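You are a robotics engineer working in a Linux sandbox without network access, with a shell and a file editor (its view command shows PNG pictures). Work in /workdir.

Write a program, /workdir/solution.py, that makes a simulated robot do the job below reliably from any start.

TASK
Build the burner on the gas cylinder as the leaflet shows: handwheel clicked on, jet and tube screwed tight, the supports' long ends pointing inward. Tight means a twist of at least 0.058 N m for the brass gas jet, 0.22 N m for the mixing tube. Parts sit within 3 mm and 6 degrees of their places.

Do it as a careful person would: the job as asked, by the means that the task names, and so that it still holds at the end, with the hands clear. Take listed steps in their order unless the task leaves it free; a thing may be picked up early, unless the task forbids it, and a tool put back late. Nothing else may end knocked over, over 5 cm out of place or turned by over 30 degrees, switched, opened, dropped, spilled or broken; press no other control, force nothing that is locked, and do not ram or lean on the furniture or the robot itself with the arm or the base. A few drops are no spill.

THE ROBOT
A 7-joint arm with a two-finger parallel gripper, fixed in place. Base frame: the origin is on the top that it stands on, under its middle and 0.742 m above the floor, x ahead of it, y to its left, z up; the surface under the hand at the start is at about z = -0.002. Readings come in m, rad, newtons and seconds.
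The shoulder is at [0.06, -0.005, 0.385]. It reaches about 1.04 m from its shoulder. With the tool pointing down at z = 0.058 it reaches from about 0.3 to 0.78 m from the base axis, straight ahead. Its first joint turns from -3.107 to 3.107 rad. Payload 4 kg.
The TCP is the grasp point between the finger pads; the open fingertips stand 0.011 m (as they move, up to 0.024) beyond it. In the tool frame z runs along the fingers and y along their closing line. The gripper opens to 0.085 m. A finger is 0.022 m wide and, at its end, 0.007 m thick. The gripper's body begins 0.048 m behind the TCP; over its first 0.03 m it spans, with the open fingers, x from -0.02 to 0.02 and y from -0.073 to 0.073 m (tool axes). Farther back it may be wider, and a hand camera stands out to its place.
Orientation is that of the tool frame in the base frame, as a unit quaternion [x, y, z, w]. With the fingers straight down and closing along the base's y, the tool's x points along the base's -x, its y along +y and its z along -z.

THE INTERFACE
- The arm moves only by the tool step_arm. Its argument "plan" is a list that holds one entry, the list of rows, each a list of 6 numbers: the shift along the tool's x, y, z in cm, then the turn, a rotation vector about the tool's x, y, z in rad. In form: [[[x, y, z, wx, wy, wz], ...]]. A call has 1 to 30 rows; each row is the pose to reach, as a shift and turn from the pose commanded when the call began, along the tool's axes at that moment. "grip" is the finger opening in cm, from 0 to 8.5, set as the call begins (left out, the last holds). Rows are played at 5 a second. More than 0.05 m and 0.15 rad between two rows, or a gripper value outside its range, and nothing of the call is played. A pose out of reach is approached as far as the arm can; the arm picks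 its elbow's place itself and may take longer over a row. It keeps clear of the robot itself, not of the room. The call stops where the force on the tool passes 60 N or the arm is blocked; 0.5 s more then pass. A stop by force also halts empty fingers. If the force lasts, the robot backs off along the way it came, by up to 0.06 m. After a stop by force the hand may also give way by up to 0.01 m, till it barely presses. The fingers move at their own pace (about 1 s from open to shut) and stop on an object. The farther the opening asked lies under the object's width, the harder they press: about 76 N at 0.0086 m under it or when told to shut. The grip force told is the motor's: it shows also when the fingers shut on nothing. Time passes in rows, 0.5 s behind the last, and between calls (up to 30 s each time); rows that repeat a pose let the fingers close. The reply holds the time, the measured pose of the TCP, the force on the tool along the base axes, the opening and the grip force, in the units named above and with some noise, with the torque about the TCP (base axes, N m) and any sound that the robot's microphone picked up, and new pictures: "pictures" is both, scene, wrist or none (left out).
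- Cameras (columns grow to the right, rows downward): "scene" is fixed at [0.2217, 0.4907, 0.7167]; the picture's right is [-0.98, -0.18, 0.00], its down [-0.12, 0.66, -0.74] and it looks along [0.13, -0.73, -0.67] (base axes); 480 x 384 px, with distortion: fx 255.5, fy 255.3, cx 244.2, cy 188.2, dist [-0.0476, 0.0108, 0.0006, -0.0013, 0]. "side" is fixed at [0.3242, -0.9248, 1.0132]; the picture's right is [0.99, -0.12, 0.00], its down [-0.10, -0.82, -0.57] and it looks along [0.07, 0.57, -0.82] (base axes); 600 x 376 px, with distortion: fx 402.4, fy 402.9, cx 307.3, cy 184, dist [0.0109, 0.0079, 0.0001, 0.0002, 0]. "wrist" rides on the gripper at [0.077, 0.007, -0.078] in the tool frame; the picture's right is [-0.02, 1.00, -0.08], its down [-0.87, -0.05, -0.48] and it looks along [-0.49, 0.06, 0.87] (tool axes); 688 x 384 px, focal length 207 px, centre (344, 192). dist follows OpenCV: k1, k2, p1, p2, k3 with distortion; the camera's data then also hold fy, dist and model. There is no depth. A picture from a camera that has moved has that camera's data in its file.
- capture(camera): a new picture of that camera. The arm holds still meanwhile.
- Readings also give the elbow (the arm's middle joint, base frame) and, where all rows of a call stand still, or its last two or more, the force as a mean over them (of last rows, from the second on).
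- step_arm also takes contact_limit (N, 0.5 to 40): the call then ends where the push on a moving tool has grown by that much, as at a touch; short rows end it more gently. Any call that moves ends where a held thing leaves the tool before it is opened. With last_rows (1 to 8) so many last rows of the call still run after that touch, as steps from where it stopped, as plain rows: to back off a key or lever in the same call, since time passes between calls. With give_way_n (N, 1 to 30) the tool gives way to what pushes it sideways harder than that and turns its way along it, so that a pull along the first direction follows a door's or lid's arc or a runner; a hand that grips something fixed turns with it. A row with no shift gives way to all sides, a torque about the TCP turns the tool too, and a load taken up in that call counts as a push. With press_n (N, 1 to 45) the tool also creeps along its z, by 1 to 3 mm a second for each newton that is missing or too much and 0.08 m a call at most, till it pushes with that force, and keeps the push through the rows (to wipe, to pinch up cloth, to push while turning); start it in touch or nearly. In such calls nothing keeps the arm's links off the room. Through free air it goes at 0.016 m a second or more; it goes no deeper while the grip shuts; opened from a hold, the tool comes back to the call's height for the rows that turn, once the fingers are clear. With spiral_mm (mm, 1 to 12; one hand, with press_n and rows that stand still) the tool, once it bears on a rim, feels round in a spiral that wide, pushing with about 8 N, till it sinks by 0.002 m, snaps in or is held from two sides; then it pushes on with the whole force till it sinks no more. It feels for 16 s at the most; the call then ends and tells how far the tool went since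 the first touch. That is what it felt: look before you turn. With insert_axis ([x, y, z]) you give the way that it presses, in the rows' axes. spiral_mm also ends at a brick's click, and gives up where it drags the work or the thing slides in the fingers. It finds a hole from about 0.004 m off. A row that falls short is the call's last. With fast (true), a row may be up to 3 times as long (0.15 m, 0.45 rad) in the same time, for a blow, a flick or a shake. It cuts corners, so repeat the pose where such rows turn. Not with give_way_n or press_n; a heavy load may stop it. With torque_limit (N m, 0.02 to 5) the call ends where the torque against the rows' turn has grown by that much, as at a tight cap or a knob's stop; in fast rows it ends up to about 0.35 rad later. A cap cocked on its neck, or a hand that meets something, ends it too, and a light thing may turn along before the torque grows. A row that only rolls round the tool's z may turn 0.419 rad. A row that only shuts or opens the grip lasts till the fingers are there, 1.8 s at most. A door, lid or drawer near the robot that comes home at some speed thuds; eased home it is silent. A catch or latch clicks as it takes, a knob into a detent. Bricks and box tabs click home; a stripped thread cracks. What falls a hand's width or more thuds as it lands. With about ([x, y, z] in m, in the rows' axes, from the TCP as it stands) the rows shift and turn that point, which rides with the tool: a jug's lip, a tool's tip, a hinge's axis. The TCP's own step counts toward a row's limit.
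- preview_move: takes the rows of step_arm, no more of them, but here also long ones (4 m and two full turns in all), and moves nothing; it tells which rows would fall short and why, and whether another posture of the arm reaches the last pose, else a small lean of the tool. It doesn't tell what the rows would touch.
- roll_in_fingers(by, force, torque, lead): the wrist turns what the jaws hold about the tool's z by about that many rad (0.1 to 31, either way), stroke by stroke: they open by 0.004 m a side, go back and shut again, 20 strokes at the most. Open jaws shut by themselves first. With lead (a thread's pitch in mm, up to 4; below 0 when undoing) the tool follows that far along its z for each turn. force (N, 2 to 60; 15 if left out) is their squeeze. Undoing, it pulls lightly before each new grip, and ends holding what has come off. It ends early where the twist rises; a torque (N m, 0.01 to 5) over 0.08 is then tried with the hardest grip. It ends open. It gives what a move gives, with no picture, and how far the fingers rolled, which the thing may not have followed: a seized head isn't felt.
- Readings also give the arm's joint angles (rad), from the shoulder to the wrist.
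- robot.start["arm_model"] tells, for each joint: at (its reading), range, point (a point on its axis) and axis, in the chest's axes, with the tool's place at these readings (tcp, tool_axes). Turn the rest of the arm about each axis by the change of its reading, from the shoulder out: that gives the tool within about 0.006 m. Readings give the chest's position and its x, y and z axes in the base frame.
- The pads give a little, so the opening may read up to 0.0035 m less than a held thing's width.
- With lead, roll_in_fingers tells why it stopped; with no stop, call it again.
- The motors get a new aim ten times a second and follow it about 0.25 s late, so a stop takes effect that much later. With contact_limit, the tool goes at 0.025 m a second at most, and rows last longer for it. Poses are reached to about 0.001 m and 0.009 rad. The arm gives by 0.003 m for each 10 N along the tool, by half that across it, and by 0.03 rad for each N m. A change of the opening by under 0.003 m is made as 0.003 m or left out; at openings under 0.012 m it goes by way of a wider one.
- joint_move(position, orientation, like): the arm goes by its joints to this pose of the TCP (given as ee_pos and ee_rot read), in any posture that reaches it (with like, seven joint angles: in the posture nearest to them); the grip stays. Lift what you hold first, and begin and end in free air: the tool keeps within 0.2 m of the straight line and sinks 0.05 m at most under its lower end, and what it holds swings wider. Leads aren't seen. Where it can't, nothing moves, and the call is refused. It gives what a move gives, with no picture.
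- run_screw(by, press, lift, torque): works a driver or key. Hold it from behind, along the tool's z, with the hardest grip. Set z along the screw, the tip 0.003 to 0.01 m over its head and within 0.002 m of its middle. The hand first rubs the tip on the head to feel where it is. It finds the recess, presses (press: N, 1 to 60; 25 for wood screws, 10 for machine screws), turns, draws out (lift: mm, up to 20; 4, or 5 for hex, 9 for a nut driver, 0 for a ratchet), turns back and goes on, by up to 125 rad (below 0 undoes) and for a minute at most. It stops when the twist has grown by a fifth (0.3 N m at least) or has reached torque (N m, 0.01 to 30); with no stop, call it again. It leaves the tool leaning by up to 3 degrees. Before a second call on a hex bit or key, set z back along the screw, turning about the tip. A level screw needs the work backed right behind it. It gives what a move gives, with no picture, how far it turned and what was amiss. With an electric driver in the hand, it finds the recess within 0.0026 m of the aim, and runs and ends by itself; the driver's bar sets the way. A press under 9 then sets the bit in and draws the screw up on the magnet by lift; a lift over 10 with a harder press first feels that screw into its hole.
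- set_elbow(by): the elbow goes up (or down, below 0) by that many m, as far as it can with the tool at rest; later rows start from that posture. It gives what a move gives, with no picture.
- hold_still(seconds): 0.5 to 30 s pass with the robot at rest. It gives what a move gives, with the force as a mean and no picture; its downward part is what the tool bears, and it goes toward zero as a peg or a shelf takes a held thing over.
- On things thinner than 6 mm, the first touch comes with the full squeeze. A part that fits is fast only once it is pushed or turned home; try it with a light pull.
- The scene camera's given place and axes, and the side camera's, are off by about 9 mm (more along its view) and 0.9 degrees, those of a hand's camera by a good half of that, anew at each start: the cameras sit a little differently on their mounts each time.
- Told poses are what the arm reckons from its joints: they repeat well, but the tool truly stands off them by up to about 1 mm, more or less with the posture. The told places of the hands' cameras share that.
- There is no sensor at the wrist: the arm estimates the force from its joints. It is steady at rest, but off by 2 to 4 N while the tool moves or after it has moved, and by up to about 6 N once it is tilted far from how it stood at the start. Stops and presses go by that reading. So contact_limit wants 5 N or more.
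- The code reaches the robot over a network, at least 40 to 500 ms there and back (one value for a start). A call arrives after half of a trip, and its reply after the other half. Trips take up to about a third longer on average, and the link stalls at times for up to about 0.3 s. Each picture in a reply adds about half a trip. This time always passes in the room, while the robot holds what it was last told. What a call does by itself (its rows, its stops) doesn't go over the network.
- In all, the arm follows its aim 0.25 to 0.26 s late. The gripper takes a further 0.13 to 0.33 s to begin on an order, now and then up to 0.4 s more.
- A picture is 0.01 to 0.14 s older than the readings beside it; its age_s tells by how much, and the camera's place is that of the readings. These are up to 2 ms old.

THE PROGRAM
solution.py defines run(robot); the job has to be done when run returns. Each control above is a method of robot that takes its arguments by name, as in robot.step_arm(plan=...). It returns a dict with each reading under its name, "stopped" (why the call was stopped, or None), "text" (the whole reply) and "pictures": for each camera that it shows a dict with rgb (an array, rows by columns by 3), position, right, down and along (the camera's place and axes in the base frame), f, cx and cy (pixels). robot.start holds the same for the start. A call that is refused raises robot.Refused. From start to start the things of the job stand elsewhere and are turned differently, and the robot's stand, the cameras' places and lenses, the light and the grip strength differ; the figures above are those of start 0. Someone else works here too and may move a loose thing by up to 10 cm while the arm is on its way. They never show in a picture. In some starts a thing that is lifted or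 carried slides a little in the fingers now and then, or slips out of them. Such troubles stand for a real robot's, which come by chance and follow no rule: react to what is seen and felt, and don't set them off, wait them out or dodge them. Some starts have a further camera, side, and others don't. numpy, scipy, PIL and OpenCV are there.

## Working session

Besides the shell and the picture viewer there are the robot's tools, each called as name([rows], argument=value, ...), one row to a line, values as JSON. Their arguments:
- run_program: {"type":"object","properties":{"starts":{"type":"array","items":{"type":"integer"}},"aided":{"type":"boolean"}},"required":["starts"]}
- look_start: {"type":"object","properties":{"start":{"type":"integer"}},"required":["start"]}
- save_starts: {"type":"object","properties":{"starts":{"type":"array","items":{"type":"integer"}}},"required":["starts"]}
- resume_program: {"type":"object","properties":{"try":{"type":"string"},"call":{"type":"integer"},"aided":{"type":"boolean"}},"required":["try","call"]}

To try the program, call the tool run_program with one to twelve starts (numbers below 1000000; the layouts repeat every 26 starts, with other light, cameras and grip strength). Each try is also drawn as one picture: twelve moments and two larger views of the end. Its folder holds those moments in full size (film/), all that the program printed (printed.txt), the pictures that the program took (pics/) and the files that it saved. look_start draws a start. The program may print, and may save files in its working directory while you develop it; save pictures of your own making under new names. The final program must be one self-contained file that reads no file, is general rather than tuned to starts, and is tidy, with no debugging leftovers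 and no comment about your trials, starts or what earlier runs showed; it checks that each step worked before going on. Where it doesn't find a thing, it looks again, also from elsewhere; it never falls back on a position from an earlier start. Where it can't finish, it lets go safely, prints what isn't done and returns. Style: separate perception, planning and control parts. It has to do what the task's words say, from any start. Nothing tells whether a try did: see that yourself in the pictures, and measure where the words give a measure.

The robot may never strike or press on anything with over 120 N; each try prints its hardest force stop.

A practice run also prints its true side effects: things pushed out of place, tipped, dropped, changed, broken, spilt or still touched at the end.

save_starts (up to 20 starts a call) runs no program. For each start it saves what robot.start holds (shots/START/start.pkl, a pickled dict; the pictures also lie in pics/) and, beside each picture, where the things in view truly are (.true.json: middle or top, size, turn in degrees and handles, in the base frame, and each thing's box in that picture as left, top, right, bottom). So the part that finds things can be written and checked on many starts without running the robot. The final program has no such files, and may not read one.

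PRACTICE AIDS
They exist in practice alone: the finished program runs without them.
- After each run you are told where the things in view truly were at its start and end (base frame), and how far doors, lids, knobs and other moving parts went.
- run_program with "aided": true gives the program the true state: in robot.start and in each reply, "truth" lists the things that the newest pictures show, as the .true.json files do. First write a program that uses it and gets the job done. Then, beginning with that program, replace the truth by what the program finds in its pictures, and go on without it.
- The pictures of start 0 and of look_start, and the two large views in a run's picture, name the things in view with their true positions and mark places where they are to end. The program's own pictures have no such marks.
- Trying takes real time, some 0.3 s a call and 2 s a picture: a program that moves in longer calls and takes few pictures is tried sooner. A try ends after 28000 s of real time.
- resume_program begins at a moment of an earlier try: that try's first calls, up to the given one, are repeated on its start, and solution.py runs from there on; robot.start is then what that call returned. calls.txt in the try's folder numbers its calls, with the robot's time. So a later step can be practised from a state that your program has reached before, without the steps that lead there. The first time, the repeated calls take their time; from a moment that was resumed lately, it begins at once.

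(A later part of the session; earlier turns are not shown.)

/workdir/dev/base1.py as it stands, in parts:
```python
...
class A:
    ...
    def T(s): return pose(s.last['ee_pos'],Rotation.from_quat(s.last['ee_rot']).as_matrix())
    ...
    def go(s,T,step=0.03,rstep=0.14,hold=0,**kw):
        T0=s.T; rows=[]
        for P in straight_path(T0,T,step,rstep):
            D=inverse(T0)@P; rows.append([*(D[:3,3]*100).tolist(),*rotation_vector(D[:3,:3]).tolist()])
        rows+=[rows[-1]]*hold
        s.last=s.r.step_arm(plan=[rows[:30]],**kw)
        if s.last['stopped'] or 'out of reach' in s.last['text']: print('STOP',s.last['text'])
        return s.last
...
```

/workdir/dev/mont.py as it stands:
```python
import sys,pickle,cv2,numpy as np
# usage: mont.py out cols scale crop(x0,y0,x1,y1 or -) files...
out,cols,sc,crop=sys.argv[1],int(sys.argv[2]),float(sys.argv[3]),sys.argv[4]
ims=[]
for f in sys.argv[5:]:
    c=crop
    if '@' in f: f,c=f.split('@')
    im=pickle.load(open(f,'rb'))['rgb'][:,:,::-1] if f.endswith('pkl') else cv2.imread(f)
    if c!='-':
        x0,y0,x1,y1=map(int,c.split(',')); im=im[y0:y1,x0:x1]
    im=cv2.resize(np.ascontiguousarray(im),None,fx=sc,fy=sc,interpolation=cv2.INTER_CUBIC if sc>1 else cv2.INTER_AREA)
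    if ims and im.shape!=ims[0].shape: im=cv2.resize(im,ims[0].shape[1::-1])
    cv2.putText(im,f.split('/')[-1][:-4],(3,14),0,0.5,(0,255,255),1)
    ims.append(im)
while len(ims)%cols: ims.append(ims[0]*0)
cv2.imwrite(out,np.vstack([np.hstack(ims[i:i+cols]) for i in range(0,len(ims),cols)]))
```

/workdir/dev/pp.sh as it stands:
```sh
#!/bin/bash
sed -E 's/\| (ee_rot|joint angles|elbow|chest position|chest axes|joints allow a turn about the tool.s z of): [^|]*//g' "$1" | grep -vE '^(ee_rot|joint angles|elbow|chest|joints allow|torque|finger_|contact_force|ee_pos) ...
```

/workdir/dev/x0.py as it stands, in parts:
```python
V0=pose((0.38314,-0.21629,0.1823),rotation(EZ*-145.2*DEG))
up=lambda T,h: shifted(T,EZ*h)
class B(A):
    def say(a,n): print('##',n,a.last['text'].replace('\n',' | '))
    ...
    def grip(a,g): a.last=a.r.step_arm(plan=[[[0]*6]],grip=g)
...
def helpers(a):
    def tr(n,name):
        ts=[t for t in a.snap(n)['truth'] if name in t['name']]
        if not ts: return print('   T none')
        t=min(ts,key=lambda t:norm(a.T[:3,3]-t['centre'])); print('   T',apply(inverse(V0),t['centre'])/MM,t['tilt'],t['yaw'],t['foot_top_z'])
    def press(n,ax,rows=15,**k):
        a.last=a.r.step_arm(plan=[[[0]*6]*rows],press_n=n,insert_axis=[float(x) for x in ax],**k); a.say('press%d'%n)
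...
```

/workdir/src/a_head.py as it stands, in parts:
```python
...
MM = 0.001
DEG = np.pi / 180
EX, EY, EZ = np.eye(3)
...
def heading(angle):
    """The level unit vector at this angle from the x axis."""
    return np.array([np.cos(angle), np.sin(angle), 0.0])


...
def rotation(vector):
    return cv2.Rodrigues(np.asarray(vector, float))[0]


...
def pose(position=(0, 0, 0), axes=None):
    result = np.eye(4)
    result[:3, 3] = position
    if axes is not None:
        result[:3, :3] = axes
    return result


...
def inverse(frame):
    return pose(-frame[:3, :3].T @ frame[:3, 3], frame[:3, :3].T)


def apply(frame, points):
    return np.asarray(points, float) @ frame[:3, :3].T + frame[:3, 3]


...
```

resume_program(try="012_start0", call=110, aided=true)

```text
start 0: the program ran to its end; ended at 608 s after 103 calls; force stops 0; side effects: none; picture: runs/013_start0/film.png
truly, at the start (base frame, m): wind shield middle [0.615, -0.287, 0.011], turned -41.0 degrees; brass burner head middle [0.506, -0.12, 0.012], turned 146.0 degrees; black burner cap middle [0.39, -0.586, 0.007], turned 8.0 degrees; pan support middle [0.281, -0.108, 0.064], turned -42.0 degrees; pan support middle [0.32, -0.065, 0.064], turned -42.0 degrees; pan support middle [0.359, -0.022, 0.064], turned -42.0 degrees; red handwheel middle [0.351, -0.469, 0.026], turned 151.0 degrees; brass gas jet middle [0.559, -0.481, 0.005], turned 48.0 degrees; mixing tube middle [0.672, -0.496, 0.012], turned -152.0 degrees; leaflet middle [0.447, 0.156, 0.128], turned -59.0 degrees; slotted block middle [0.327, -0.072, 0.018], turned -42.0 degrees
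truly, at the end (base frame, m): wind shield middle [0.383, -0.217, 0.195], turned -40.0 degrees; brass burner head middle [0.384, -0.217, 0.238], turned 145.0 degrees; black burner cap middle [0.384, -0.217, 0.254], turned 8.0 degrees; pan support middle [0.321, -0.187, 0.221], turned 155.0 degrees; pan support middle [0.44, -0.177, 0.221], turned 35.0 degrees; pan support middle [0.389, -0.285, 0.221], turned -85.0 degrees; red handwheel middle [0.294, -0.278, 0.161], turned -55.0 degrees; mixing tube middle [0.383, -0.216, 0.212], turned -97.0 degrees; slotted block middle [0.326, -0.071, 0.018], turned -43.0 degrees; parts board middle [0.305, -0.446, 0.011], turned -29.0 degrees
er_force: 74.4 | joint angles: [-0.091, 0.592, 0.014, 2.304, -0.019, 0.248, -0.609] | elbow: [0.293, -0.026, 0.7342] | joints allow a turn about the tool's z of: [3.665, -5.061] | chest position: [0.0, -0.0001, 0.3848] | chest axes: [[1.0, 0.0, 0.0], [0.0, 1.0, 0.0], [0.0, 0.0, 1.0]]
  @ out [ -93.47 -160.32  -23.  ] F [-0.1, 2.1, -3.0] gap 0.0056 74.3 None
   T [ -90.811 -174.71   141.7  ] 4 -42.0 [0.269, 0.38]
jm dt 2.7 dq 0.70 qerr 0.028 [-0.2082  0.0494 -0.7106  0.0465 -0.1696  2.5643] None
   T [35.2229 59.1948 69.7   ] 1 -85.0 [0.198, 0.306]
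  @ pre [43.8  75.07 16.09] F [-0.8, 1.9, -2.8] gap 0.0056 74.0 None
## press6 time: 594.6 | ee_pos: [0.3903, -0.3025, 0.2759] | ee_rot: [0.738, -0.674, -0.014, -0.015] | contact_force: [-1.3, -1.2, 5.3] | mean force: [-0.81, -0.65, 2.25] | torque: [-0.25, -0.04, 0.16] | finger_gap: 0.0056 | finger_force: 74.6 | joint angles: [-0.738, 0.478, 0.038, 1.674, -0.054, 1.019, -0.679] | elbow: [0.2, -0.1348, 0.7581] | joints allow a turn about the tool's z of: [3.316, -4.887] | chest position: [0.0, -0.0001, 0.3848] | chest axes: [[1.0, 0.0, 0.0001], [0.0, 1.0, 0.0], [-0.0001, 0.0, 1.0]]
  @ 6 [ 43.7   75.88 -14.31] F [-1.3, -1.2, 5.3] gap 0.0056 74.6 None
   T [34.9725 60.5867 38.7   ] 1 -85.0 [0.167, 0.275]
## press25 time: 597.4 | ee_pos: [0.3906, -0.3027, 0.2758] | ee_rot: [0.738, -0.675, -0.015, -0.016] | contact_force: [-4.9, 0.6, 24.0] | mean force: [-4.62, 0.47, 22.6] | torque: [0.02, 0.24, 0.15] | finger_gap: 0.0056 | finger_force: 74.4 | joint angles: [-0.738, 0.482, 0.038, 1.67, -0.058, 1.023, -0.677] | elbow: [0.201, -0.1349, 0.7578] | joints allow a turn about the tool's z of: [3.316, -4.887] | chest position: [-0.0001, 0.0, 0.3848] | chest axes: [[1.0, 0.0, 0.0003], [0.0, 1.0, -0.0002], [-0.0003, 0.0002, 1.0]]
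  @ 25 [ 43.41  75.96 -14.41] F [-4.9, 0.6, 24.0] gap 0.0056 74.4 None
## press2 time: 600.0 | ee_pos: [0.3905, -0.3024, 0.2758] | ee_rot: [0.738, -0.674, -0.014, -0.015] | contact_force: [-0.7, -1.9, 1.5] | mean force: [-0.93, -1.87, 2.85] | torque: [-0.33, -0.07, 0.18] | finger_gap: 0.0056 | finger_force: 73.9 | joint angles: [-0.735, 0.478, 0.042, 1.676, -0.056, 1.018, -0.679] | elbow: [0.2, -0.1341, 0.7579] | joints allow a turn about the tool's z of: [3.316, -4.887] | chest position: [0.0, -0.0001, 0.3848] | chest axes: [[1.0, 0.0, 0.0], [0.0, 1.0, 0.0], [0.0, 0.0, 1.0]]
   T [34.4018 59.7655 38.7   ] 3 -85.0 [0.167, 0.276]
jm dt 4.7 dq 1.27 qerr 0.009 [ 0.36  0.49  0.3  -2.   -2.   -2.  ] None
```

```bash
cd /workdir && dev/pp.sh runs/013_start0/printed.txt 300 | sed -E 's/\| (ee_pos|contact_force|torque): [^|]*//g';  python dev/mont.py dev/v.png 7 0.8 150,60,500,340 runs/013_start0/*.pkl
```

```text
jm dt 9.7 dq 3.09 qerr 0.012 [-0.4    -0.3    -0.5    -5.083   2.4791 -1.3875] None
## grip time: 430.2 | mean force: [1.54, 3.07, -1.16] | finger_gap: 0.0548 | finger_force: 68.4 
   T [-155.8404   -8.9506  108.7   ] 0 146.0 [0.277, 0.305]
jm dt 2.6 dq 0.34 qerr 0.021 [ 0.36    0.79    0.     -1.3009  3.7827  1.8864] None
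   T [-1.1221  1.6445 76.7   ] 0 146.0 [0.245, 0.272]
  @ pre [-0.52  0.64 62.7 ] F [-1.8, 0.1, -3.9] gap 0.0548 68.6 None
## press6 time: 442.2 | mean force: [-3.17, 1.98, 2.78] | finger_gap: 0.0548 | finger_force: 68.1 
  @ 6 [-0.05 -0.32 42.3 ] F [-4.2, 2.1, 6.2] gap 0.0548 68.1 None
   T [-0.301   1.0738 55.7   ] 0 146.0 [0.225, 0.252]
## press25 time: 445.0 | mean force: [-7.78, 4.49, 22.54] | finger_gap: 0.0544 | finger_force: 67.7 
  @ 25 [-0.22 -0.36 42.1 ] F [-8.5, 4.8, 22.9] gap 0.0544 67.7 None
## press2 time: 447.6 | mean force: [-3.17, 1.9, 2.45] | finger_gap: 0.0544 | finger_force: 67.0 
  @ 2 [-0.17 -0.38 42.1 ] F [-3.0, 2.9, 0.2] gap 0.0544 67.0 None
  @ open [-0.23 -0.26 42.1 ] F [0.3, 1.0, -1.7] gap 0.0708 0.1 None
   T [-0.301   1.0738 55.7   ] 0 145.0 [0.225, 0.252]
jm dt 4.3 dq 1.27 qerr 0.031 [ 0.1     0.3    -0.3     1.8128 -0.8453 -0.9522] None
## grip time: 470.1 | mean force: [0.32, 2.36, 0.23] | finger_gap: 0.056 | finger_force: 74.7 
   T [204.5443 308.0729 103.7   ] 1 8.0 [0.277, 0.295]
jm dt 4.2 dq 1.30 qerr 0.009 [ 0.16    0.49   -0.3    -0.9662  2.6586 -0.01  ] None
   T [ 0.5202  0.5031 88.7   ] 0 8.0 [0.262, 0.279]
  @ pre [-0.49 -0.1  80.3 ] F [2.1, 0.4, 0.1] gap 0.056 74.2 None
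## press6 time: 483.8 | mean force: [-0.6, 1.87, 3.25] | finger_gap: 0.056 | finger_force: 74.1 
  @ 6 [-0.15  0.81 63.7 ] F [-1.2, 2.0, 5.7] gap 0.056 74.1 None
   T [-0.301   1.0738 71.7   ] 0 8.0 [0.246, 0.262]
## press25 time: 486.5 | mean force: [-5.26, 4.69, 22.47] | finger_gap: 0.056 | finger_force: 74.3 
  @ 25 [-0.3   0.88 63.7 ] F [-5.3, 5.0, 22.8] gap 0.056 74.3 None
## press2 time: 489.1 | mean force: [-0.66, 1.62, 2.57] | finger_gap: 0.056 | finger_force: 74.0 
  @ 2 [-0.28  0.84 63.7 ] F [-0.5, 1.6, 1.1] gap 0.056 74.0 None
  @ open [ 0.    0.89 61.7 ] F [-1.1, 0.8, -1.2] gap 0.0704 0.0 None
   T [-0.301   1.0738 71.7   ] 0 8.0 [0.246, 0.262]
jm dt 1.8 dq 0.31 qerr 0.052 [ 0.4905  0.7325 -0.1     3.0168 -3.2998  0.9875] None
## grip time: 500.0 | mean force: [0.94, -1.04, 2.11] | finger_gap: 0.006 | finger_force: 74.6 
  @ out [  18.97 -135.56  -23.8 ] F [-1.2, -0.4, -2.0] gap 0.0056 74.4 None
   T [  21.4989 -148.0361  142.7   ] 3 -42.0 [0.27, 0.38]
jm dt 8.6 dq 2.67 qerr 0.030 [ 0.2295  0.5395 -0.4701  0.1386  0.8428 -0.5798] None
   T [ 34.5604 -60.9075  70.7   ] 1 155.0 [0.199, 0.306]
  @ pre [ 43.57 -75.05  16.43] F [-1.7, 1.9, -2.9] gap 0.0056 74.2 None
## press6 time: 521.0 | mean force: [-3.14, 2.83, 2.03] | finger_gap: 0.0056 | finger_force: 74.7 
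  @ 6 [ 43.7  -75.07 -14.97] F [-4.9, 3.8, 6.0] gap 0.0056 74.7 None
   T [ 34.5604 -60.9075  39.7   ] 1 155.0 [0.168, 0.275]
## press25 time: 523.8 | mean force: [-7.95, 6.19, 22.29] | finger_gap: 0.0056 | finger_force: 74.4 
  @ 25 [ 43.88 -75.01 -14.97] F [-8.1, 6.4, 23.1] gap 0.0056 74.4 None
## press2 time: 526.4 | mean force: [-4.02, 3.34, 2.3] | finger_gap: 0.0056 | finger_force: 74.7 
   T [ 34.31   -59.5156  38.7   ] 3 155.0 [0.167, 0.276]
jm dt 8.0 dq 2.46 qerr 0.112 [-0.1095  0.5325  0.2    -3.7342  1.4334 -3.4632] None
## grip time: 542.9 | mean force: [1.22, 1.13, -2.23] | finger_gap: 0.006 | finger_force: 74.5 
  @ out [ -38.15 -147.13  -22.4 ] F [-0.4, 0.6, -3.8] gap 0.0056 73.8 None
   T [ -34.5657 -163.8714  142.7   ] 4 -42.0 [0.27, 0.381]
jm dt 5.1 dq 1.44 qerr 0.019 [ 0.5365  0.0228 -0.0624 -1.4299 -0.8574  1.6893] None
   T [-70.5057  -0.0626  69.7   ] 1 35.0 [0.199, 0.306]
  @ pre [-87.36  -0.06  16.34] F [0.4, 2.4, 0.0] gap 0.0056 74.4 None
## press6 time: 560.4 | mean force: [1.47, 2.54, 2.14] | finger_gap: 0.0056 | finger_force: 74.6 
  @ 6 [-86.87  -0.03 -14.56] F [2.4, 3.2, 5.5] gap 0.0056 74.6 None
   T [-69.1139   0.1878  38.7   ] 1 35.0 [0.168, 0.275]
## press25 time: 563.1 | mean force: [-1.04, 4.46, 22.08] | finger_gap: 0.0056 | finger_force: 74.6 
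  @ 25 [-86.96   0.36 -14.56] F [-1.0, 4.4, 24.0] gap 0.0056 74.6 None
## press2 time: 565.8 | mean force: [2.52, 2.34, 2.94] | finger_gap: 0.0056 | finger_force: 74.0 
   T [-69.1139   0.1878  38.7   ] 2 35.0 [0.167, 0.275]
jm dt 5.5 dq 1.59 qerr 0.007 [ 0.0905 -0.0675  0.     -5.602   2.1504  2.8552] None
## grip time: 579.6 | mean force: [-0.29, 2.07, -2.91] | finger_gap: 0.006 | finger_force: 74.4 
  @ out [ -93.47 -160.32  -23.  ] F [-0.1, 2.1, -3.0] gap 0.0056 74.3 None
   T [ -90.811 -174.71   141.7  ] 4 -42.0 [0.269, 0.38]
jm dt 2.7 dq 0.70 qerr 0.028 [-0.2082  0.0494 -0.7106  0.0465 -0.1696  2.5643] None
   T [35.2229 59.1948 69.7   ] 1 -85.0 [0.198, 0.306]
  @ pre [43.8  75.07 16.09] F [-0.8, 1.9, -2.8] gap 0.0056 74.0 None
## press6 time: 594.6 | mean force: [-0.81, -0.65, 2.25] | finger_gap: 0.0056 | finger_force: 74.6 
  @ 6 [ 43.7   75.88 -14.31] F [-1.3, -1.2, 5.3] gap 0.0056 74.6 None
   T [34.9725 60.5867 38.7   ] 1 -85.0 [0.167, 0.275]
## press25 time: 597.4 | mean force: [-4.62, 0.47, 22.6] | finger_gap: 0.0056 | finger_force: 74.4 
  @ 25 [ 43.41  75.96 -14.41] F [-4.9, 0.6, 24.0] gap 0.0056 74.4 None
## press2 time: 600.0 | mean force: [-0.93, -1.87, 2.85] | finger_gap: 0.0056 | finger_force: 73.9 
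   T [34.4018 59.7655 38.7   ] 3 -85.0 [0.167, 0.276]
jm dt 4.7 dq 1.27 qerr 0.009 [ 0.36  0.49  0.3  -2.   -2.   -2.  ] None
```

View /workdir/dev/v.png

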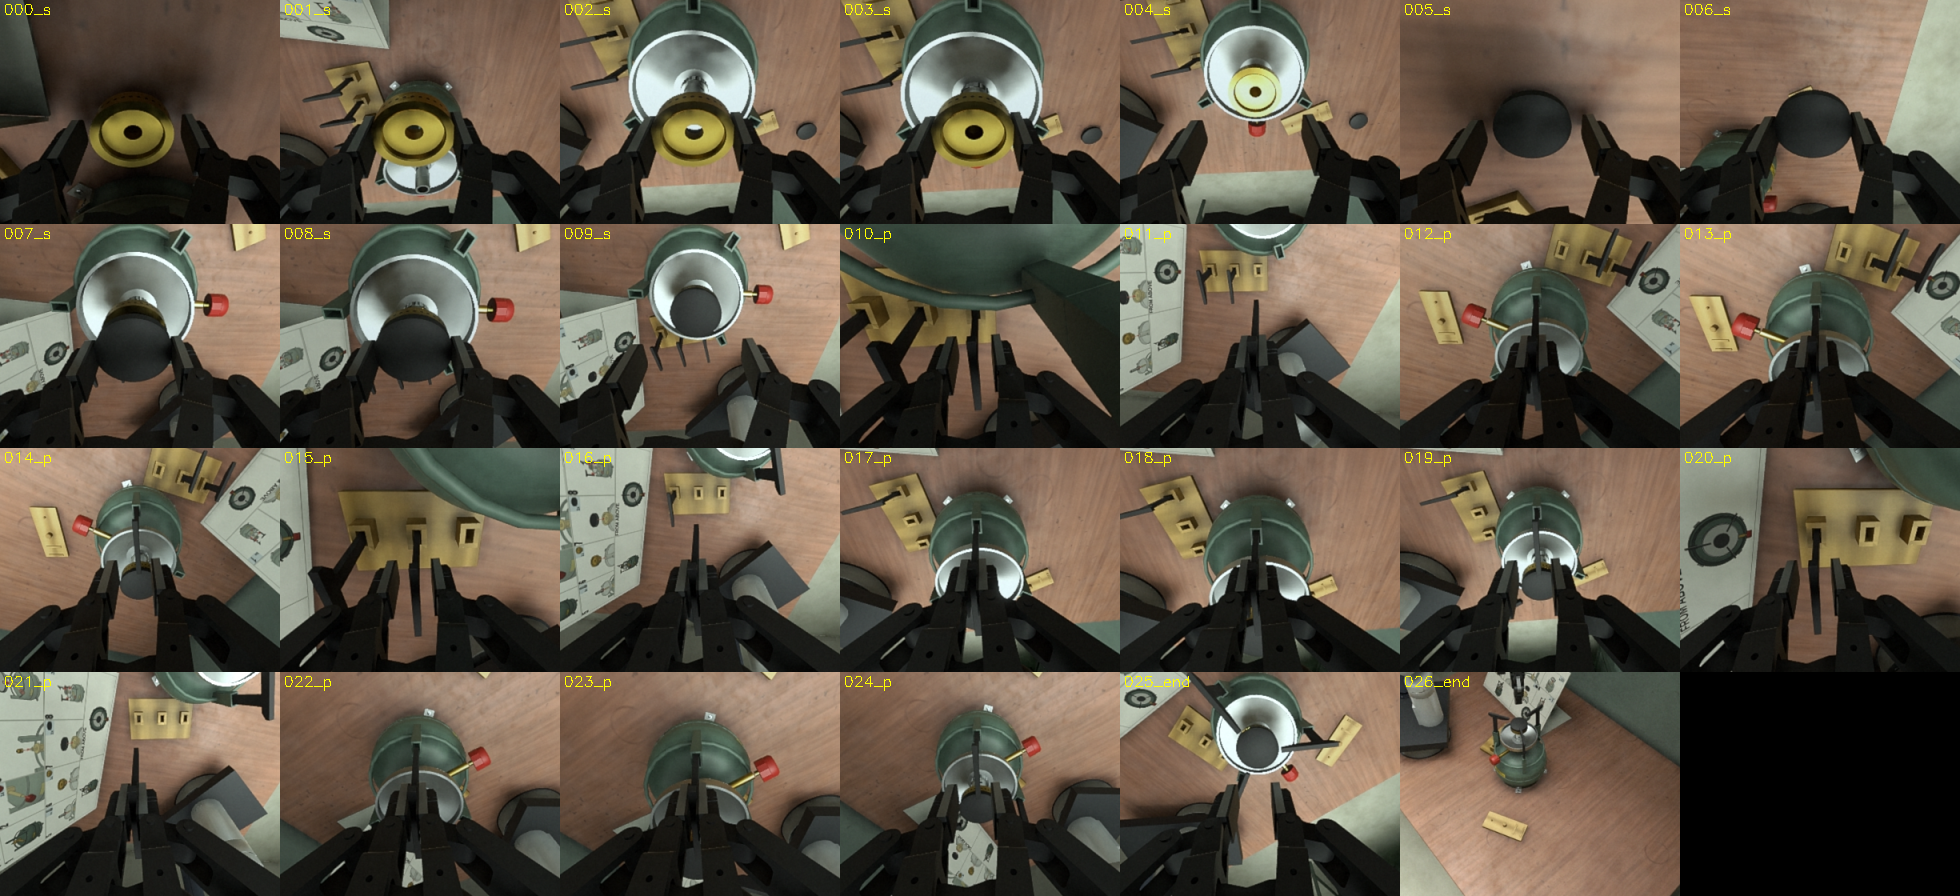

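View /workdir/runs/013_start0/film.png

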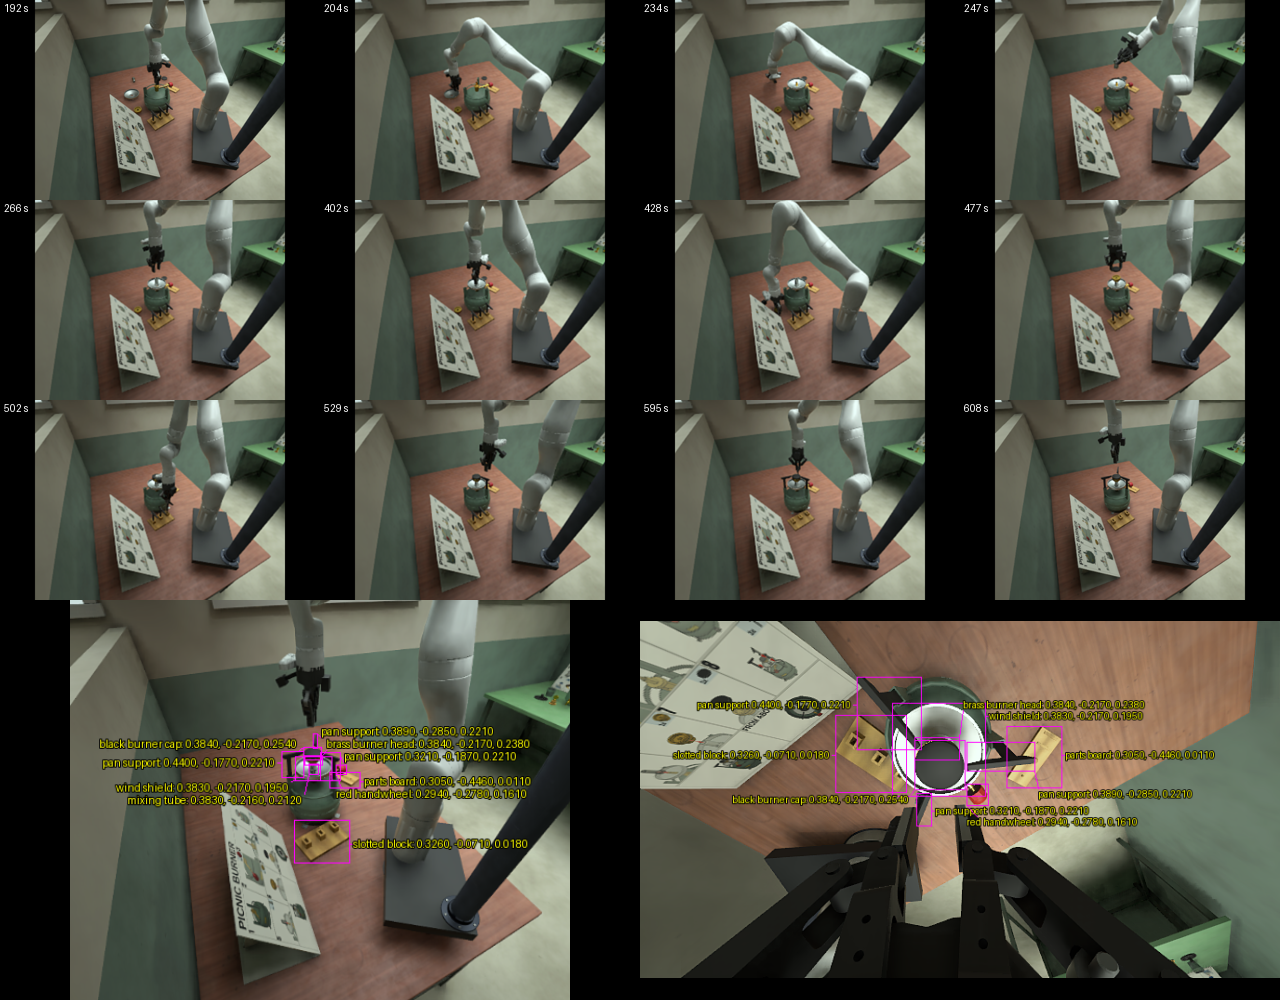

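```bash
cd /workdir && ls runs/013_start0/film runs/013_start0/pics | head -30; cat runs/013_start0/calls.txt | sed -n '140,165p'
```

```text
runs/013_start0/film:
00_192s.png
01_204s.png
02_234s.png
03_247s.png
04_266s.png
05_402s.png
06_428s.png
07_477s.png
08_502s.png
09_529s.png
10_595s.png
11_608s.png

runs/013_start0/pics:
140_wrist.json
140_wrist.png
147_wrist.json
147_wrist.png
150_wrist.json
150_wrist.png
154_wrist.json
154_wrist.png
156_wrist.json
156_wrist.png
162_wrist.json
162_wrist.png
167_wrist.json
167_wrist.png
170_wrist.json
140 477.0 s joint_move
141 478.2 s step_arm
142 479.0 s step_arm
143 479.1 s capture
144 483.8 s step_arm
145 483.8 s capture
146 486.5 s step_arm
147 489.1 s step_arm
148 490.2 s step_arm
149 491.4 s step_arm
150 491.5 s capture
151 493.2 s joint_move
152 495.0 s step_arm
153 497.2 s step_arm
154 498.0 s step_arm
155 498.1 s capture
156 500.0 s step_arm
157 502.1 s step_arm
158 504.5 s step_arm
159 504.6 s capture
160 513.1 s joint_move
161 514.5 s step_arm
162 515.3 s step_arm
163 515.4 s capture
164 521.0 s step_arm
165 521.1 s capture
```

```bash
cd /workdir && cat > dev/x6.py <<'EOF'
def run(robot):
    a=B(robot); tr,press=helpers(a)
    post=-60
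    F=V0@pose(heading(post*DEG)*.0868,rotation(EZ*post*DEG))
    H=inverse(a.T)@F@pose(EZ*.0164)
    at=lambda x,y,z,t=0: F@pose(np.array([x,y,z])*MM,rotation(EY*t*DEG))@inverse(H)
    def loc(n): print('  @',n,apply(inverse(F),(a.T@H)[:3,3]).round(5)/MM,'F',(F[:3,:3].T@a.last['contact_force']).round(1),a.last['time'],a.last['stopped'])
    a.go(at(-4,3,14,2)); a.go(at(-4,3,14,2)); loc('off')
    a.go(at(-4,3,-12,2),step=.002,contact_limit=5); loc('cl'); a.say('cl')
    a.last=robot.hold_still(seconds=1); loc('hold'); tr('p','support')
    press(8,EZ,5,spiral_mm=6); loc('spiral'); tr('p','support')
    press(1,EZ,5); loc('relax')
    for x in (0,-1,-2,-3,-4,0,1,2,3,4):
        a.go(at(x,0,-12,2),hold=2); loc('x%d'%x)
    a.go(at(0,0,-12,2)); a.go(at(0,0,-12,2)); a.go(at(-2.5,0,-12,2),hold=1); loc('in'); tr('p','support')
    press(5,EZ,8); loc('down'); tr('p','support'); a.grip(1.5); tr('p','support'); a.go(up(a.T,.08)); tr('p','support')
EOF
cat src/a_head.py src/k_kin.py dev/base1.py dev/x0.py dev/x6.py > solution.py
```

```text
(no output)
```

resume_program(try="013_start0", call=162, aided=true)

```text
start 0: the program ran to its end; ended at 549 s after 29 calls; force stops 0; side effects: none; picture: runs/014_start0/film.png
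truly, at the start (base frame, m): wind shield middle [0.615, -0.287, 0.011], turned -41.0 degrees; brass burner head middle [0.506, -0.12, 0.012], turned 146.0 degrees; black burner cap middle [0.39, -0.586, 0.007], turned 8.0 degrees; pan support middle [0.281, -0.108, 0.064], turned -42.0 degrees; pan support middle [0.32, -0.065, 0.064], turned -42.0 degrees; pan support middle [0.359, -0.022, 0.064], turned -42.0 degrees; red handwheel middle [0.351, -0.469, 0.026], turned 151.0 degrees; brass gas jet middle [0.559, -0.481, 0.005], turned 48.0 degrees; mixing tube middle [0.672, -0.496, 0.012], turned -152.0 degrees; leaflet middle [0.447, 0.156, 0.128], turned -59.0 degrees; slotted block middle [0.327, -0.072, 0.018], turned -42.0 degrees
truly, at the end (base frame, m): wind shield middle [0.382, -0.217, 0.195], turned -40.0 degrees; brass burner head middle [0.383, -0.217, 0.238], turned 143.0 degrees; black burner cap middle [0.42, -0.556, 0.007], turned 11.0 degrees; pan support middle [0.321, -0.187, 0.221], turned 155.0 degrees; pan support middle [0.319, -0.064, 0.064], turned -43.0 degrees; pan support middle [0.359, -0.022, 0.064], turned -43.0 degrees; red handwheel middle [0.294, -0.278, 0.161], turned -55.0 degrees; mixing tube middle [0.383, -0.216, 0.212], turned -97.0 degrees; slotted block middle [0.326, -0.071, 0.018], turned -43.0 degrees; parts board middle [0.305, -0.446, 0.011], turned -29.0 degrees
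0039, -0.0232] | chest position: [0.0, -0.0001, 0.3848] | chest axes: [[1.0, 0.0, 0.0], [0.0, 1.0, 0.0], [0.0, 0.0, 1.0]] | stopped in row 5: it sank and bears again, or is held from two sides; the commanded pose is now the measured one
  @ spiral [ -0.67  -0.33 -14.9 ] F [ 0.7 -1.9 -0.3] 526.5 stopped in row 5: it sank and bears again, or is held from two sides; the commanded pose is now the measured one
   T [ 34.5604 -60.9075  39.7   ] 1 155.0 [0.168, 0.275]
## press1 time: 528.3 | ee_pos: [0.3049, -0.1783, 0.2761] | ee_rot: [0.219, 0.975, -0.007, 0.024] | contact_force: [-0.4, 2.1, 2.1] | mean force: [-0.12, 2.13, 0.27] | torque: [-0.2, 0.15, 0.09] | finger_gap: 0.0056 | finger_force: 74.9 | joint angles: [-0.604, 0.14, 0.042, 2.19, -0.019, 0.761, -2.923] | elbow: [0.1051, -0.0379, 0.8012] | joints allow a turn about the tool's z of: [0.175, -6.283] | chest position: [0.0, -0.0001, 0.3848] | chest axes: [[1.0, 0.0, 0.0], [0.0, 1.0, 0.0], [0.0, 0.0, 1.0]]
  @ relax [ -0.46  -0.28 -14.9 ] F [ 1.3 -1.7  2.1] 528.3 None
  @ x0 [ -1.17   0.28 -12.78] F [-0.5 -1.1 -0.8] 529.6 None
  @ x-1 [ -0.92  -0.14 -12.48] F [ 0.4 -1.5 -1.1] 530.8 None
  @ x-2 [ -0.97  -0.19 -11.74] F [ 2.3  0.2 -3.2] 532.0 None
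  @ x-3 [ -1.23  -0.03 -12.23] F [ 2.1 -0.7 -1. ] 533.2 None
  @ x-4 [ -1.18   0.33 -12.36] F [ 4.6 -0.7 -1. ] 534.4 None
  @ x0 [ -1.22  -0.23 -12.47] F [ 4.2  0.8 -2.7] 535.6 None
  @ x1 [ -1.35  -0.15 -11.94] F [ 3.6 -1.6 -2.7] 536.8 None
  @ x2 [ -0.88   0.39 -10.94] F [-1.3 -1.  -2.1] 538.0 None
  @ x3 [ -0.92   0.33 -10.93] F [-5.1 -1.9 -1.3] 539.2 None
  @ x4 [ -0.95   0.12 -10.87] F [-11.3  -1.3  -2.8] 540.4 None
  @ in [ -0.56  -0.16 -12.93] F [-8.7 -0.9 -1.2] 543.1 None
   T [ 36.2027 -62.0489  41.7   ] 1 155.0 [0.17, 0.278]
## press5 time: 545.5 | ee_pos: [0.3014, -0.1775, 0.2763] | ee_rot: [0.218, 0.975, -0.007, 0.04] | contact_force: [8.6, -3.5, 4.7] | mean force: [8.69, -3.15, 4.48] | torque: [-0.47, -0.71, 0.17] | finger_gap: 0.0056 | finger_force: 74.5 | joint angles: [-0.614, 0.115, 0.051, 2.222, -0.04, 0.726, -2.889] | elbow: [0.097, -0.0331, 0.8029] | joints allow a turn about the tool's z of: [0.175, -6.283] | chest position: [0.0, -0.0001, 0.3848] | chest axes: [[1.0, 0.0, 0.0], [0.0, 1.0, 0.0], [0.0, 0.0, 1.0]]
  @ down [ -0.35  -0.27 -14.63] F [-9.3 -0.5  4.7] 545.5 None
   T [ 36.2027 -62.0489  39.7   ] 1 155.0 [0.168, 0.276]
   T [ 34.31   -59.5156  38.7   ] 3 155.0 [0.167, 0.276]
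   T [ 34.31   -59.5156  38.7   ] 3 155.0 [0.167, 0.276]
```

```bash
cd /workdir && dev/pp.sh runs/014_start0/printed.txt 600 | sed -E 's/\| (ee_pos|contact_force|torque): [^|]*//g'
cat > dev/x7.py <<'EOF'
def run(robot):
    a=B(robot); tr,press=helpers(a)
    name='jet' if a.last['finger_gap']<.028 else 'tube'
    tr('j',name)
    for t in ((.07,.1,.1,.13,.16,.2,.25,.3,.4,.6) if name=='jet' else (.22,.3,.3,.36,.45,.55,.7,.9,1.3)):
        a.last=robot.roll_in_fingers(by=3,force=15,torque=t,lead=1.0); a.say('roll%.2f'%t); tr('j',name)
EOF
cat src/a_head.py src/k_kin.py dev/base1.py dev/x0.py dev/x7.py > solution.py; grep roll runs/012_start0/calls.txt
```

```text
  @ off [-4.85  2.88 14.7 ] F [ 2.1 -2.8 -4.7] 514.6 None
STOP time: 516.3
stopped in row 5: the force on the tool changed by as much as was asked; the commanded pose now lies on the row's line, as far along as the tool got
  @ cl [-4.88  3.41  8.3 ] F [ 1.5 -0.8 -0.3] 516.3 stopped in row 5: the force on the tool changed by as much as was asked; the commanded pose now lies on the row's line, as far along as the tool got
## cl time: 516.3 | finger_gap: 0.0056 | finger_force: 74.5 | stopped in row 5: the force on the tool changed by as much as was asked; the commanded pose now lies on the row's line, as far along as the tool got
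  @ hold [-4.75  3.37  8.3 ] F [ 1.3 -0.5 -0.5] 517.9 None
   T [ 36.8433 -57.6229  62.7   ] 2 155.0 [0.191, 0.299]
## press8 time: 526.5 | mean force: [-0.74, 1.69, 4.21] | finger_gap: 0.0056 | finger_force: 74.6 | the tool went since the first touch: [0.0011, 0.0039, -0.0232] | stopped in row 5: it sank and bears again, or is held from two sides; the commanded pose is now the measured one
  @ spiral [ -0.67  -0.33 -14.9 ] F [ 0.7 -1.9 -0.3] 526.5 stopped in row 5: it sank and bears again, or is held from two sides; the commanded pose is now the measured one
   T [ 34.5604 -60.9075  39.7   ] 1 155.0 [0.168, 0.275]
## press1 time: 528.3 | mean force: [-0.12, 2.13, 0.27] | finger_gap: 0.0056 | finger_force: 74.9 
  @ relax [ -0.46  -0.28 -14.9 ] F [ 1.3 -1.7  2.1] 528.3 None
  @ x0 [ -1.17   0.28 -12.78] F [-0.5 -1.1 -0.8] 529.6 None
  @ x-1 [ -0.92  -0.14 -12.48] F [ 0.4 -1.5 -1.1] 530.8 None
  @ x-2 [ -0.97  -0.19 -11.74] F [ 2.3  0.2 -3.2] 532.0 None
  @ x-3 [ -1.23  -0.03 -12.23] F [ 2.1 -0.7 -1. ] 533.2 None
  @ x-4 [ -1.18   0.33 -12.36] F [ 4.6 -0.7 -1. ] 534.4 None
  @ x0 [ -1.22  -0.23 -12.47] F [ 4.2  0.8 -2.7] 535.6 None
  @ x1 [ -1.35  -0.15 -11.94] F [ 3.6 -1.6 -2.7] 536.8 None
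  @ x2 [ -0.88   0.39 -10.94] F [-1.3 -1.  -2.1] 538.0 None
  @ x3 [ -0.92   0.33 -10.93] F [-5.1 -1.9 -1.3] 539.2 None
  @ x4 [ -0.95   0.12 -10.87] F [-11.3  -1.3  -2.8] 540.4 None
  @ in [ -0.56  -0.16 -12.93] F [-8.7 -0.9 -1.2] 543.1 None
   T [ 36.2027 -62.0489  41.7   ] 1 155.0 [0.17, 0.278]
## press5 time: 545.5 | mean force: [8.69, -3.15, 4.48] | finger_gap: 0.0056 | finger_force: 74.5 
  @ down [ -0.35  -0.27 -14.63] F [-9.3 -0.5  4.7] 545.5 None
   T [ 36.2027 -62.0489  39.7   ] 1 155.0 [0.168, 0.276]
   T [ 34.31   -59.5156  38.7   ] 3 155.0 [0.167, 0.276]
   T [ 34.31   -59.5156  38.7   ] 3 155.0 [0.167, 0.276]
61 191.6 s roll_in_fingers
106 334.4 s roll_in_fingers
108 402.3 s roll_in_fingers
```

resume_program(try="011_start0", call=61, aided=true)

```text
start 0: the program ran to its end; ended at 354 s after 22 calls; force stops 0; side effects: the hand isn't clear of stove jet; picture: runs/015_start0/film.png
truly, at the start (base frame, m): wind shield middle [0.615, -0.287, 0.011], turned -41.0 degrees; brass burner head middle [0.506, -0.12, 0.012], turned 146.0 degrees; black burner cap middle [0.39, -0.586, 0.007], turned 8.0 degrees; pan support middle [0.281, -0.108, 0.064], turned -42.0 degrees; pan support middle [0.32, -0.065, 0.064], turned -42.0 degrees; pan support middle [0.359, -0.022, 0.064], turned -42.0 degrees; red handwheel middle [0.351, -0.469, 0.026], turned 151.0 degrees; brass gas jet middle [0.559, -0.481, 0.005], turned 48.0 degrees; mixing tube middle [0.672, -0.496, 0.012], turned -152.0 degrees; leaflet middle [0.447, 0.156, 0.128], turned -59.0 degrees; slotted block middle [0.327, -0.072, 0.018], turned -42.0 degrees
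truly, at the end (base frame, m): wind shield middle [0.615, -0.287, 0.011], turned -41.0 degrees; brass burner head middle [0.506, -0.12, 0.012], turned 146.0 degrees; black burner cap middle [0.39, -0.586, 0.007], turned 8.0 degrees; pan support middle [0.281, -0.108, 0.064], turned -42.0 degrees; pan support middle [0.32, -0.065, 0.064], turned -42.0 degrees; pan support middle [0.359, -0.022, 0.064], turned -42.0 degrees; red handwheel middle [0.294, -0.278, 0.161], turned -55.0 degrees; brass gas jet middle [0.383, -0.216, 0.206], turned -24.0 degrees; mixing tube middle [0.672, -0.496, 0.012], turned -152.0 degrees; slotted block middle [0.327, -0.072, 0.018], turned -42.0 degrees; parts board middle [0.305, -0.446, 0.011], turned -29.0 degrees; leaflet middle [0.447, 0.156, 0.128], turned -59.0 degrees
.0, 1.0]] | fingers rolled: 0.035 | strokes: 2 | stopped: the twist at the wrist rose to the torque asked for
   T [-0.0505 -0.318  23.7   ] 0 -22.0 [0.198, 0.215]
## roll0.25 time: 278.6 | ee_pos: [0.3852, -0.2175, 0.223] | ee_rot: [0.264, 0.965, 0.002, -0.005] | contact_force: [0.3, 0.9, 0.1] | mean force: [0.29, 0.85, 0.08] | torque: [-0.16, 0.01, 0.09] | finger_gap: 0.022 | finger_force: 0.0 | joint angles: [0.122, 0.639, 1.063, 1.977, -0.689, 0.956, -2.382] | elbow: [0.315, 0.0218, 0.7193] | chest position: [0.0, -0.0001, 0.3848] | chest axes: [[1.0, 0.0, 0.0], [0.0, 1.0, 0.0], [0.0, 0.0, 1.0]] | fingers rolled: 0.035 | strokes: 2 | stopped: the twist at the wrist rose to the torque asked for
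   T [-0.0505 -0.318  23.7   ] 0 -21.0 [0.198, 0.215]
## roll0.30 time: 291.2 | ee_pos: [0.3851, -0.218, 0.2228] | ee_rot: [0.356, 0.935, 0.002, -0.006] | contact_force: [-0.4, 1.2, 0.5] | mean force: [-0.39, 0.86, 0.56] | torque: [-0.13, -0.01, 0.11] | finger_gap: 0.022 | finger_force: 0.2 | joint angles: [0.145, 0.665, 1.114, 1.977, -0.724, 0.984, -2.539] | elbow: [0.3229, 0.029, 0.712] | chest position: [0.0, -0.0001, 0.3848] | chest axes: [[1.0, 0.0, 0.0], [0.0, 1.0, 0.0], [0.0, 0.0, 1.0]] | fingers rolled: 0.14 | strokes: 2 | stopped: the twist at the wrist rose to the torque asked for
   T [-0.0505 -0.318  23.7   ] 0 -21.0 [0.198, 0.215]
## roll0.40 time: 310.4 | ee_pos: [0.3844, -0.2185, 0.2227] | ee_rot: [0.512, 0.859, 0.001, -0.006] | contact_force: [-1.1, 1.6, -2.4] | mean force: [-1.12, 1.77, -2.23] | torque: [-0.18, -0.14, 0.17] | finger_gap: 0.0216 | finger_force: 0.0 | joint angles: [0.183, 0.716, 1.201, 1.979, -0.785, 1.035, -2.822] | elbow: [0.337, 0.042, 0.699] | chest position: [0.0, -0.0001, 0.3848] | chest axes: [[1.0, 0.0, 0.0], [0.0, 1.0, 0.0], [0.0, 0.0, 1.0]] | fingers rolled: 0.192 | strokes: 2 | stopped: the twist at the wrist rose to the torque asked for
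   T [-0.0505 -0.318  23.7   ] 0 -20.0 [0.198, 0.215]
## roll0.60 time: 353.7 | ee_pos: [0.3833, -0.2166, 0.2225] | ee_rot: [0.535, 0.845, 0.004, -0.007] | contact_force: [0.3, 0.5, -0.5] | mean force: [-0.12, 0.42, -0.65] | torque: [-0.09, 0.12, 0.17] | finger_gap: 0.0216 | finger_force: 0.0 | joint angles: [0.183, 0.721, 1.213, 1.983, -0.798, 1.047, -2.859] | elbow: [0.3389, 0.0421, 0.697] | chest position: [0.0, -0.0001, 0.3848] | chest axes: [[1.0, 0.0, 0.0], [0.0, 1.0, 0.0], [0.0, 0.0, 1.0]] | fingers rolled: 3.002 | strokes: 5
   T [-0.0505 -0.318  23.7   ] 0 -24.0 [0.198, 0.215]
```

resume_program(try="012_start0", call=108, aided=true)

```text
start 0: the program ran to its end; ended at 542 s after 20 calls; force stops 0; side effects: the hand isn't clear of stove jet; picture: runs/016_start0/film.png
truly, at the start (base frame, m): wind shield middle [0.615, -0.287, 0.011], turned -41.0 degrees; brass burner head middle [0.506, -0.12, 0.012], turned 146.0 degrees; black burner cap middle [0.39, -0.586, 0.007], turned 8.0 degrees; pan support middle [0.281, -0.108, 0.064], turned -42.0 degrees; pan support middle [0.32, -0.065, 0.064], turned -42.0 degrees; pan support middle [0.359, -0.022, 0.064], turned -42.0 degrees; red handwheel middle [0.351, -0.469, 0.026], turned 151.0 degrees; brass gas jet middle [0.559, -0.481, 0.005], turned 48.0 degrees; mixing tube middle [0.672, -0.496, 0.012], turned -152.0 degrees; leaflet middle [0.447, 0.156, 0.128], turned -59.0 degrees; slotted block middle [0.327, -0.072, 0.018], turned -42.0 degrees
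truly, at the end (base frame, m): wind shield middle [0.612, -0.295, 0.011], turned -38.0 degrees; brass burner head middle [0.506, -0.12, 0.012], turned 146.0 degrees; black burner cap middle [0.39, -0.586, 0.007], turned 8.0 degrees; pan support middle [0.281, -0.108, 0.064], turned -42.0 degrees; pan support middle [0.32, -0.065, 0.064], turned -42.0 degrees; pan support middle [0.359, -0.022, 0.064], turned -42.0 degrees; red handwheel middle [0.294, -0.278, 0.161], turned -55.0 degrees; mixing tube middle [0.383, -0.216, 0.211], turned -93.0 degrees; slotted block middle [0.327, -0.072, 0.018], turned -42.0 degrees; parts board middle [0.305, -0.446, 0.011], turned -29.0 degrees; leaflet middle [0.447, 0.156, 0.128], turned -59.0 degrees
0, 0.0, 1.0]] | fingers rolled: 0.035 | strokes: 2 | stopped: the twist at the wrist rose to the torque asked for
   T [-0.0505 -0.318  28.7   ] 0 -92.0 [0.185, 0.238]
## roll0.55 time: 483.0 | ee_pos: [0.3831, -0.216, 0.2365] | ee_rot: [0.48, 0.877, 0.004, -0.007] | contact_force: [0.3, 1.7, -0.6] | mean force: [0.18, 1.52, -0.73] | torque: [-0.21, 0.13, 0.18] | finger_gap: 0.034 | finger_force: 0.0 | joint angles: [0.204, 0.696, 1.237, 1.969, -0.761, 1.072, -2.761] | elbow: [0.3311, 0.0461, 0.704] | chest position: [0.0, -0.0001, 0.3848] | chest axes: [[1.0, 0.0, 0.0], [0.0, 1.0, 0.0], [0.0, 0.0, 1.0]] | fingers rolled: 0.122 | strokes: 2 | stopped: the twist at the wrist rose to the torque asked for
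   T [-0.0505 -0.318  28.7   ] 0 -91.0 [0.185, 0.238]
## roll0.70 time: 504.9 | ee_pos: [0.3833, -0.2158, 0.2365] | ee_rot: [-0.33, 0.944, 0.001, 0.0] | contact_force: [0.7, 0.3, -2.1] | mean force: [0.81, 0.49, -2.3] | torque: [-0.04, 0.17, 0.07] | finger_gap: 0.0348 | finger_force: 0.1 | joint angles: [-0.028, 0.494, 0.785, 1.972, -0.459, 0.862, -1.408] | elbow: [0.2631, -0.0131, 0.7531] | chest position: [0.0, -0.0001, 0.3848] | chest axes: [[1.0, 0.0, 0.0], [0.0, 1.0, 0.0], [0.0, 0.0, 1.0]] | fingers rolled: 0.192 | strokes: 2 | stopped: the twist at the wrist rose to the torque asked for
   T [-0.0505 -0.318  28.7   ] 0 -89.0 [0.185, 0.238]
## roll0.90 time: 521.6 | ee_pos: [0.3833, -0.2158, 0.2364] | ee_rot: [-0.323, 0.946, 0.001, 0.002] | contact_force: [0.8, 1.3, -1.1] | mean force: [1.02, 1.24, -0.9] | torque: [-0.16, 0.1, 0.12] | finger_gap: 0.0348 | finger_force: 0.0 | joint angles: [-0.031, 0.49, 0.782, 1.976, -0.459, 0.857, -1.419] | elbow: [0.262, -0.0139, 0.7542] | chest position: [0.0, -0.0001, 0.3848] | chest axes: [[1.0, 0.0, 0.0], [0.0, 1.0, 0.0], [0.0, 0.0, 1.0]] | fingers rolled: 0.995 | strokes: 2 | stopped: the twist at the wrist rose to the torque asked for
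   T [-0.0505 -0.318  28.7   ] 0 -90.0 [0.185, 0.238]
## roll1.30 time: 541.7 | ee_pos: [0.3841, -0.2164, 0.2367] | ee_rot: [0.119, 0.993, 0.0, 0.001] | contact_force: [1.4, 0.2, -2.1] | mean force: [1.46, 0.17, -2.01] | torque: [0.01, 0.26, 0.08] | finger_gap: 0.0344 | finger_force: 0.1 | joint angles: [0.115, 0.576, 1.026, 1.977, -0.618, 0.937, -2.154] | elbow: [0.2931, 0.019, 0.7351] | chest position: [0.0, -0.0001, 0.3848] | chest axes: [[1.0, 0.0, 0.0], [0.0, 1.0, 0.0], [0.0, 0.0, 1.0]] | fingers rolled: 3.002 | strokes: 3
   T [-0.0505 -0.318  28.7   ] 0 -93.0 [0.185, 0.238]
```

```bash
cd /workdir && for r in 015 016; do dev/pp.sh runs/${r}_start0/printed.txt 600 | sed -E 's/\| (ee_pos|contact_force|mean force|torque|finger_force): [^|]*//g'; done
```

```text
   T [-0.0505 -0.318  23.7   ] 0 -21.0 [0.198, 0.215]
## roll0.07 time: 204.3 | finger_gap: 0.0216 | fingers rolled: 0.035 | strokes: 2 | stopped: the twist at the wrist rose to the torque asked for
   T [-0.0505 -0.318  23.7   ] 0 -20.0 [0.198, 0.215]
## roll0.10 time: 216.5 | finger_gap: 0.0216 | fingers rolled: 0.035 | strokes: 2 | stopped: the twist at the wrist rose to the torque asked for
   T [-0.0505 -0.318  23.7   ] 0 -22.0 [0.198, 0.215]
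## roll0.10 time: 228.9 | finger_gap: 0.022 | fingers rolled: 0.035 | strokes: 2 | stopped: the twist at the wrist rose to the torque asked for
   T [-0.0505 -0.318  23.7   ] 0 -22.0 [0.198, 0.215]
## roll0.13 time: 241.4 | finger_gap: 0.022 | fingers rolled: 0.035 | strokes: 2 | stopped: the twist at the wrist rose to the torque asked for
   T [-0.0505 -0.318  23.7   ] 0 -21.0 [0.198, 0.215]
## roll0.16 time: 253.9 | finger_gap: 0.0216 | fingers rolled: 0.035 | strokes: 2 | stopped: the twist at the wrist rose to the torque asked for
   T [-0.0505 -0.318  23.7   ] 0 -19.0 [0.198, 0.215]
## roll0.20 time: 266.2 | finger_gap: 0.0216 | fingers rolled: 0.035 | strokes: 2 | stopped: the twist at the wrist rose to the torque asked for
   T [-0.0505 -0.318  23.7   ] 0 -22.0 [0.198, 0.215]
## roll0.25 time: 278.6 | finger_gap: 0.022 | fingers rolled: 0.035 | strokes: 2 | stopped: the twist at the wrist rose to the torque asked for
   T [-0.0505 -0.318  23.7   ] 0 -21.0 [0.198, 0.215]
## roll0.30 time: 291.2 | finger_gap: 0.022 | fingers rolled: 0.14 | strokes: 2 | stopped: the twist at the wrist rose to the torque asked for
   T [-0.0505 -0.318  23.7   ] 0 -21.0 [0.198, 0.215]
## roll0.40 time: 310.4 | finger_gap: 0.0216 | fingers rolled: 0.192 | strokes: 2 | stopped: the twist at the wrist rose to the torque asked for
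   T [-0.0505 -0.318  23.7   ] 0 -20.0 [0.198, 0.215]
## roll0.60 time: 353.7 | finger_gap: 0.0216 | fingers rolled: 3.002 | strokes: 5
   T [-0.0505 -0.318  23.7   ] 0 -24.0 [0.198, 0.215]
   T [-0.0505 -0.318  28.7   ] 0 -92.0 [0.185, 0.238]
## roll0.22 time: 413.7 | finger_gap: 0.0344 | fingers rolled: 0.035 | strokes: 2 | stopped: the twist at the wrist rose to the torque asked for
   T [-0.0505 -0.318  28.7   ] 0 -93.0 [0.185, 0.238]
## roll0.30 time: 426.4 | finger_gap: 0.0348 | fingers rolled: 0.035 | strokes: 2 | stopped: the twist at the wrist rose to the torque asked for
   T [-0.0505 -0.318  28.7   ] 0 -91.0 [0.185, 0.238]
## roll0.30 time: 438.9 | finger_gap: 0.034 | fingers rolled: 0.035 | strokes: 2 | stopped: the twist at the wrist rose to the torque asked for
   T [-0.0505 -0.318  28.7   ] 0 -91.0 [0.185, 0.238]
## roll0.36 time: 451.7 | finger_gap: 0.0348 | fingers rolled: 0.14 | strokes: 2 | stopped: the twist at the wrist rose to the torque asked for
   T [-0.0505 -0.318  28.7   ] 0 -90.0 [0.185, 0.238]
## roll0.45 time: 464.4 | finger_gap: 0.0344 | fingers rolled: 0.035 | strokes: 2 | stopped: the twist at the wrist rose to the torque asked for
   T [-0.0505 -0.318  28.7   ] 0 -92.0 [0.185, 0.238]
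## roll0.55 time: 483.0 | finger_gap: 0.034 | fingers rolled: 0.122 | strokes: 2 | stopped: the twist at the wrist rose to the torque asked for
   T [-0.0505 -0.318  28.7   ] 0 -91.0 [0.185, 0.238]
## roll0.70 time: 504.9 | finger_gap: 0.0348 | fingers rolled: 0.192 | strokes: 2 | stopped: the twist at the wrist rose to the torque asked for
   T [-0.0505 -0.318  28.7   ] 0 -89.0 [0.185, 0.238]
## roll0.90 time: 521.6 | finger_gap: 0.0348 | fingers rolled: 0.995 | strokes: 2 | stopped: the twist at the wrist rose to the torque asked for
   T [-0.0505 -0.318  28.7   ] 0 -90.0 [0.185, 0.238]
## roll1.30 time: 541.7 | finger_gap: 0.0344 | fingers rolled: 3.002 | strokes: 3
   T [-0.0505 -0.318  28.7   ] 0 -93.0 [0.185, 0.238]
```

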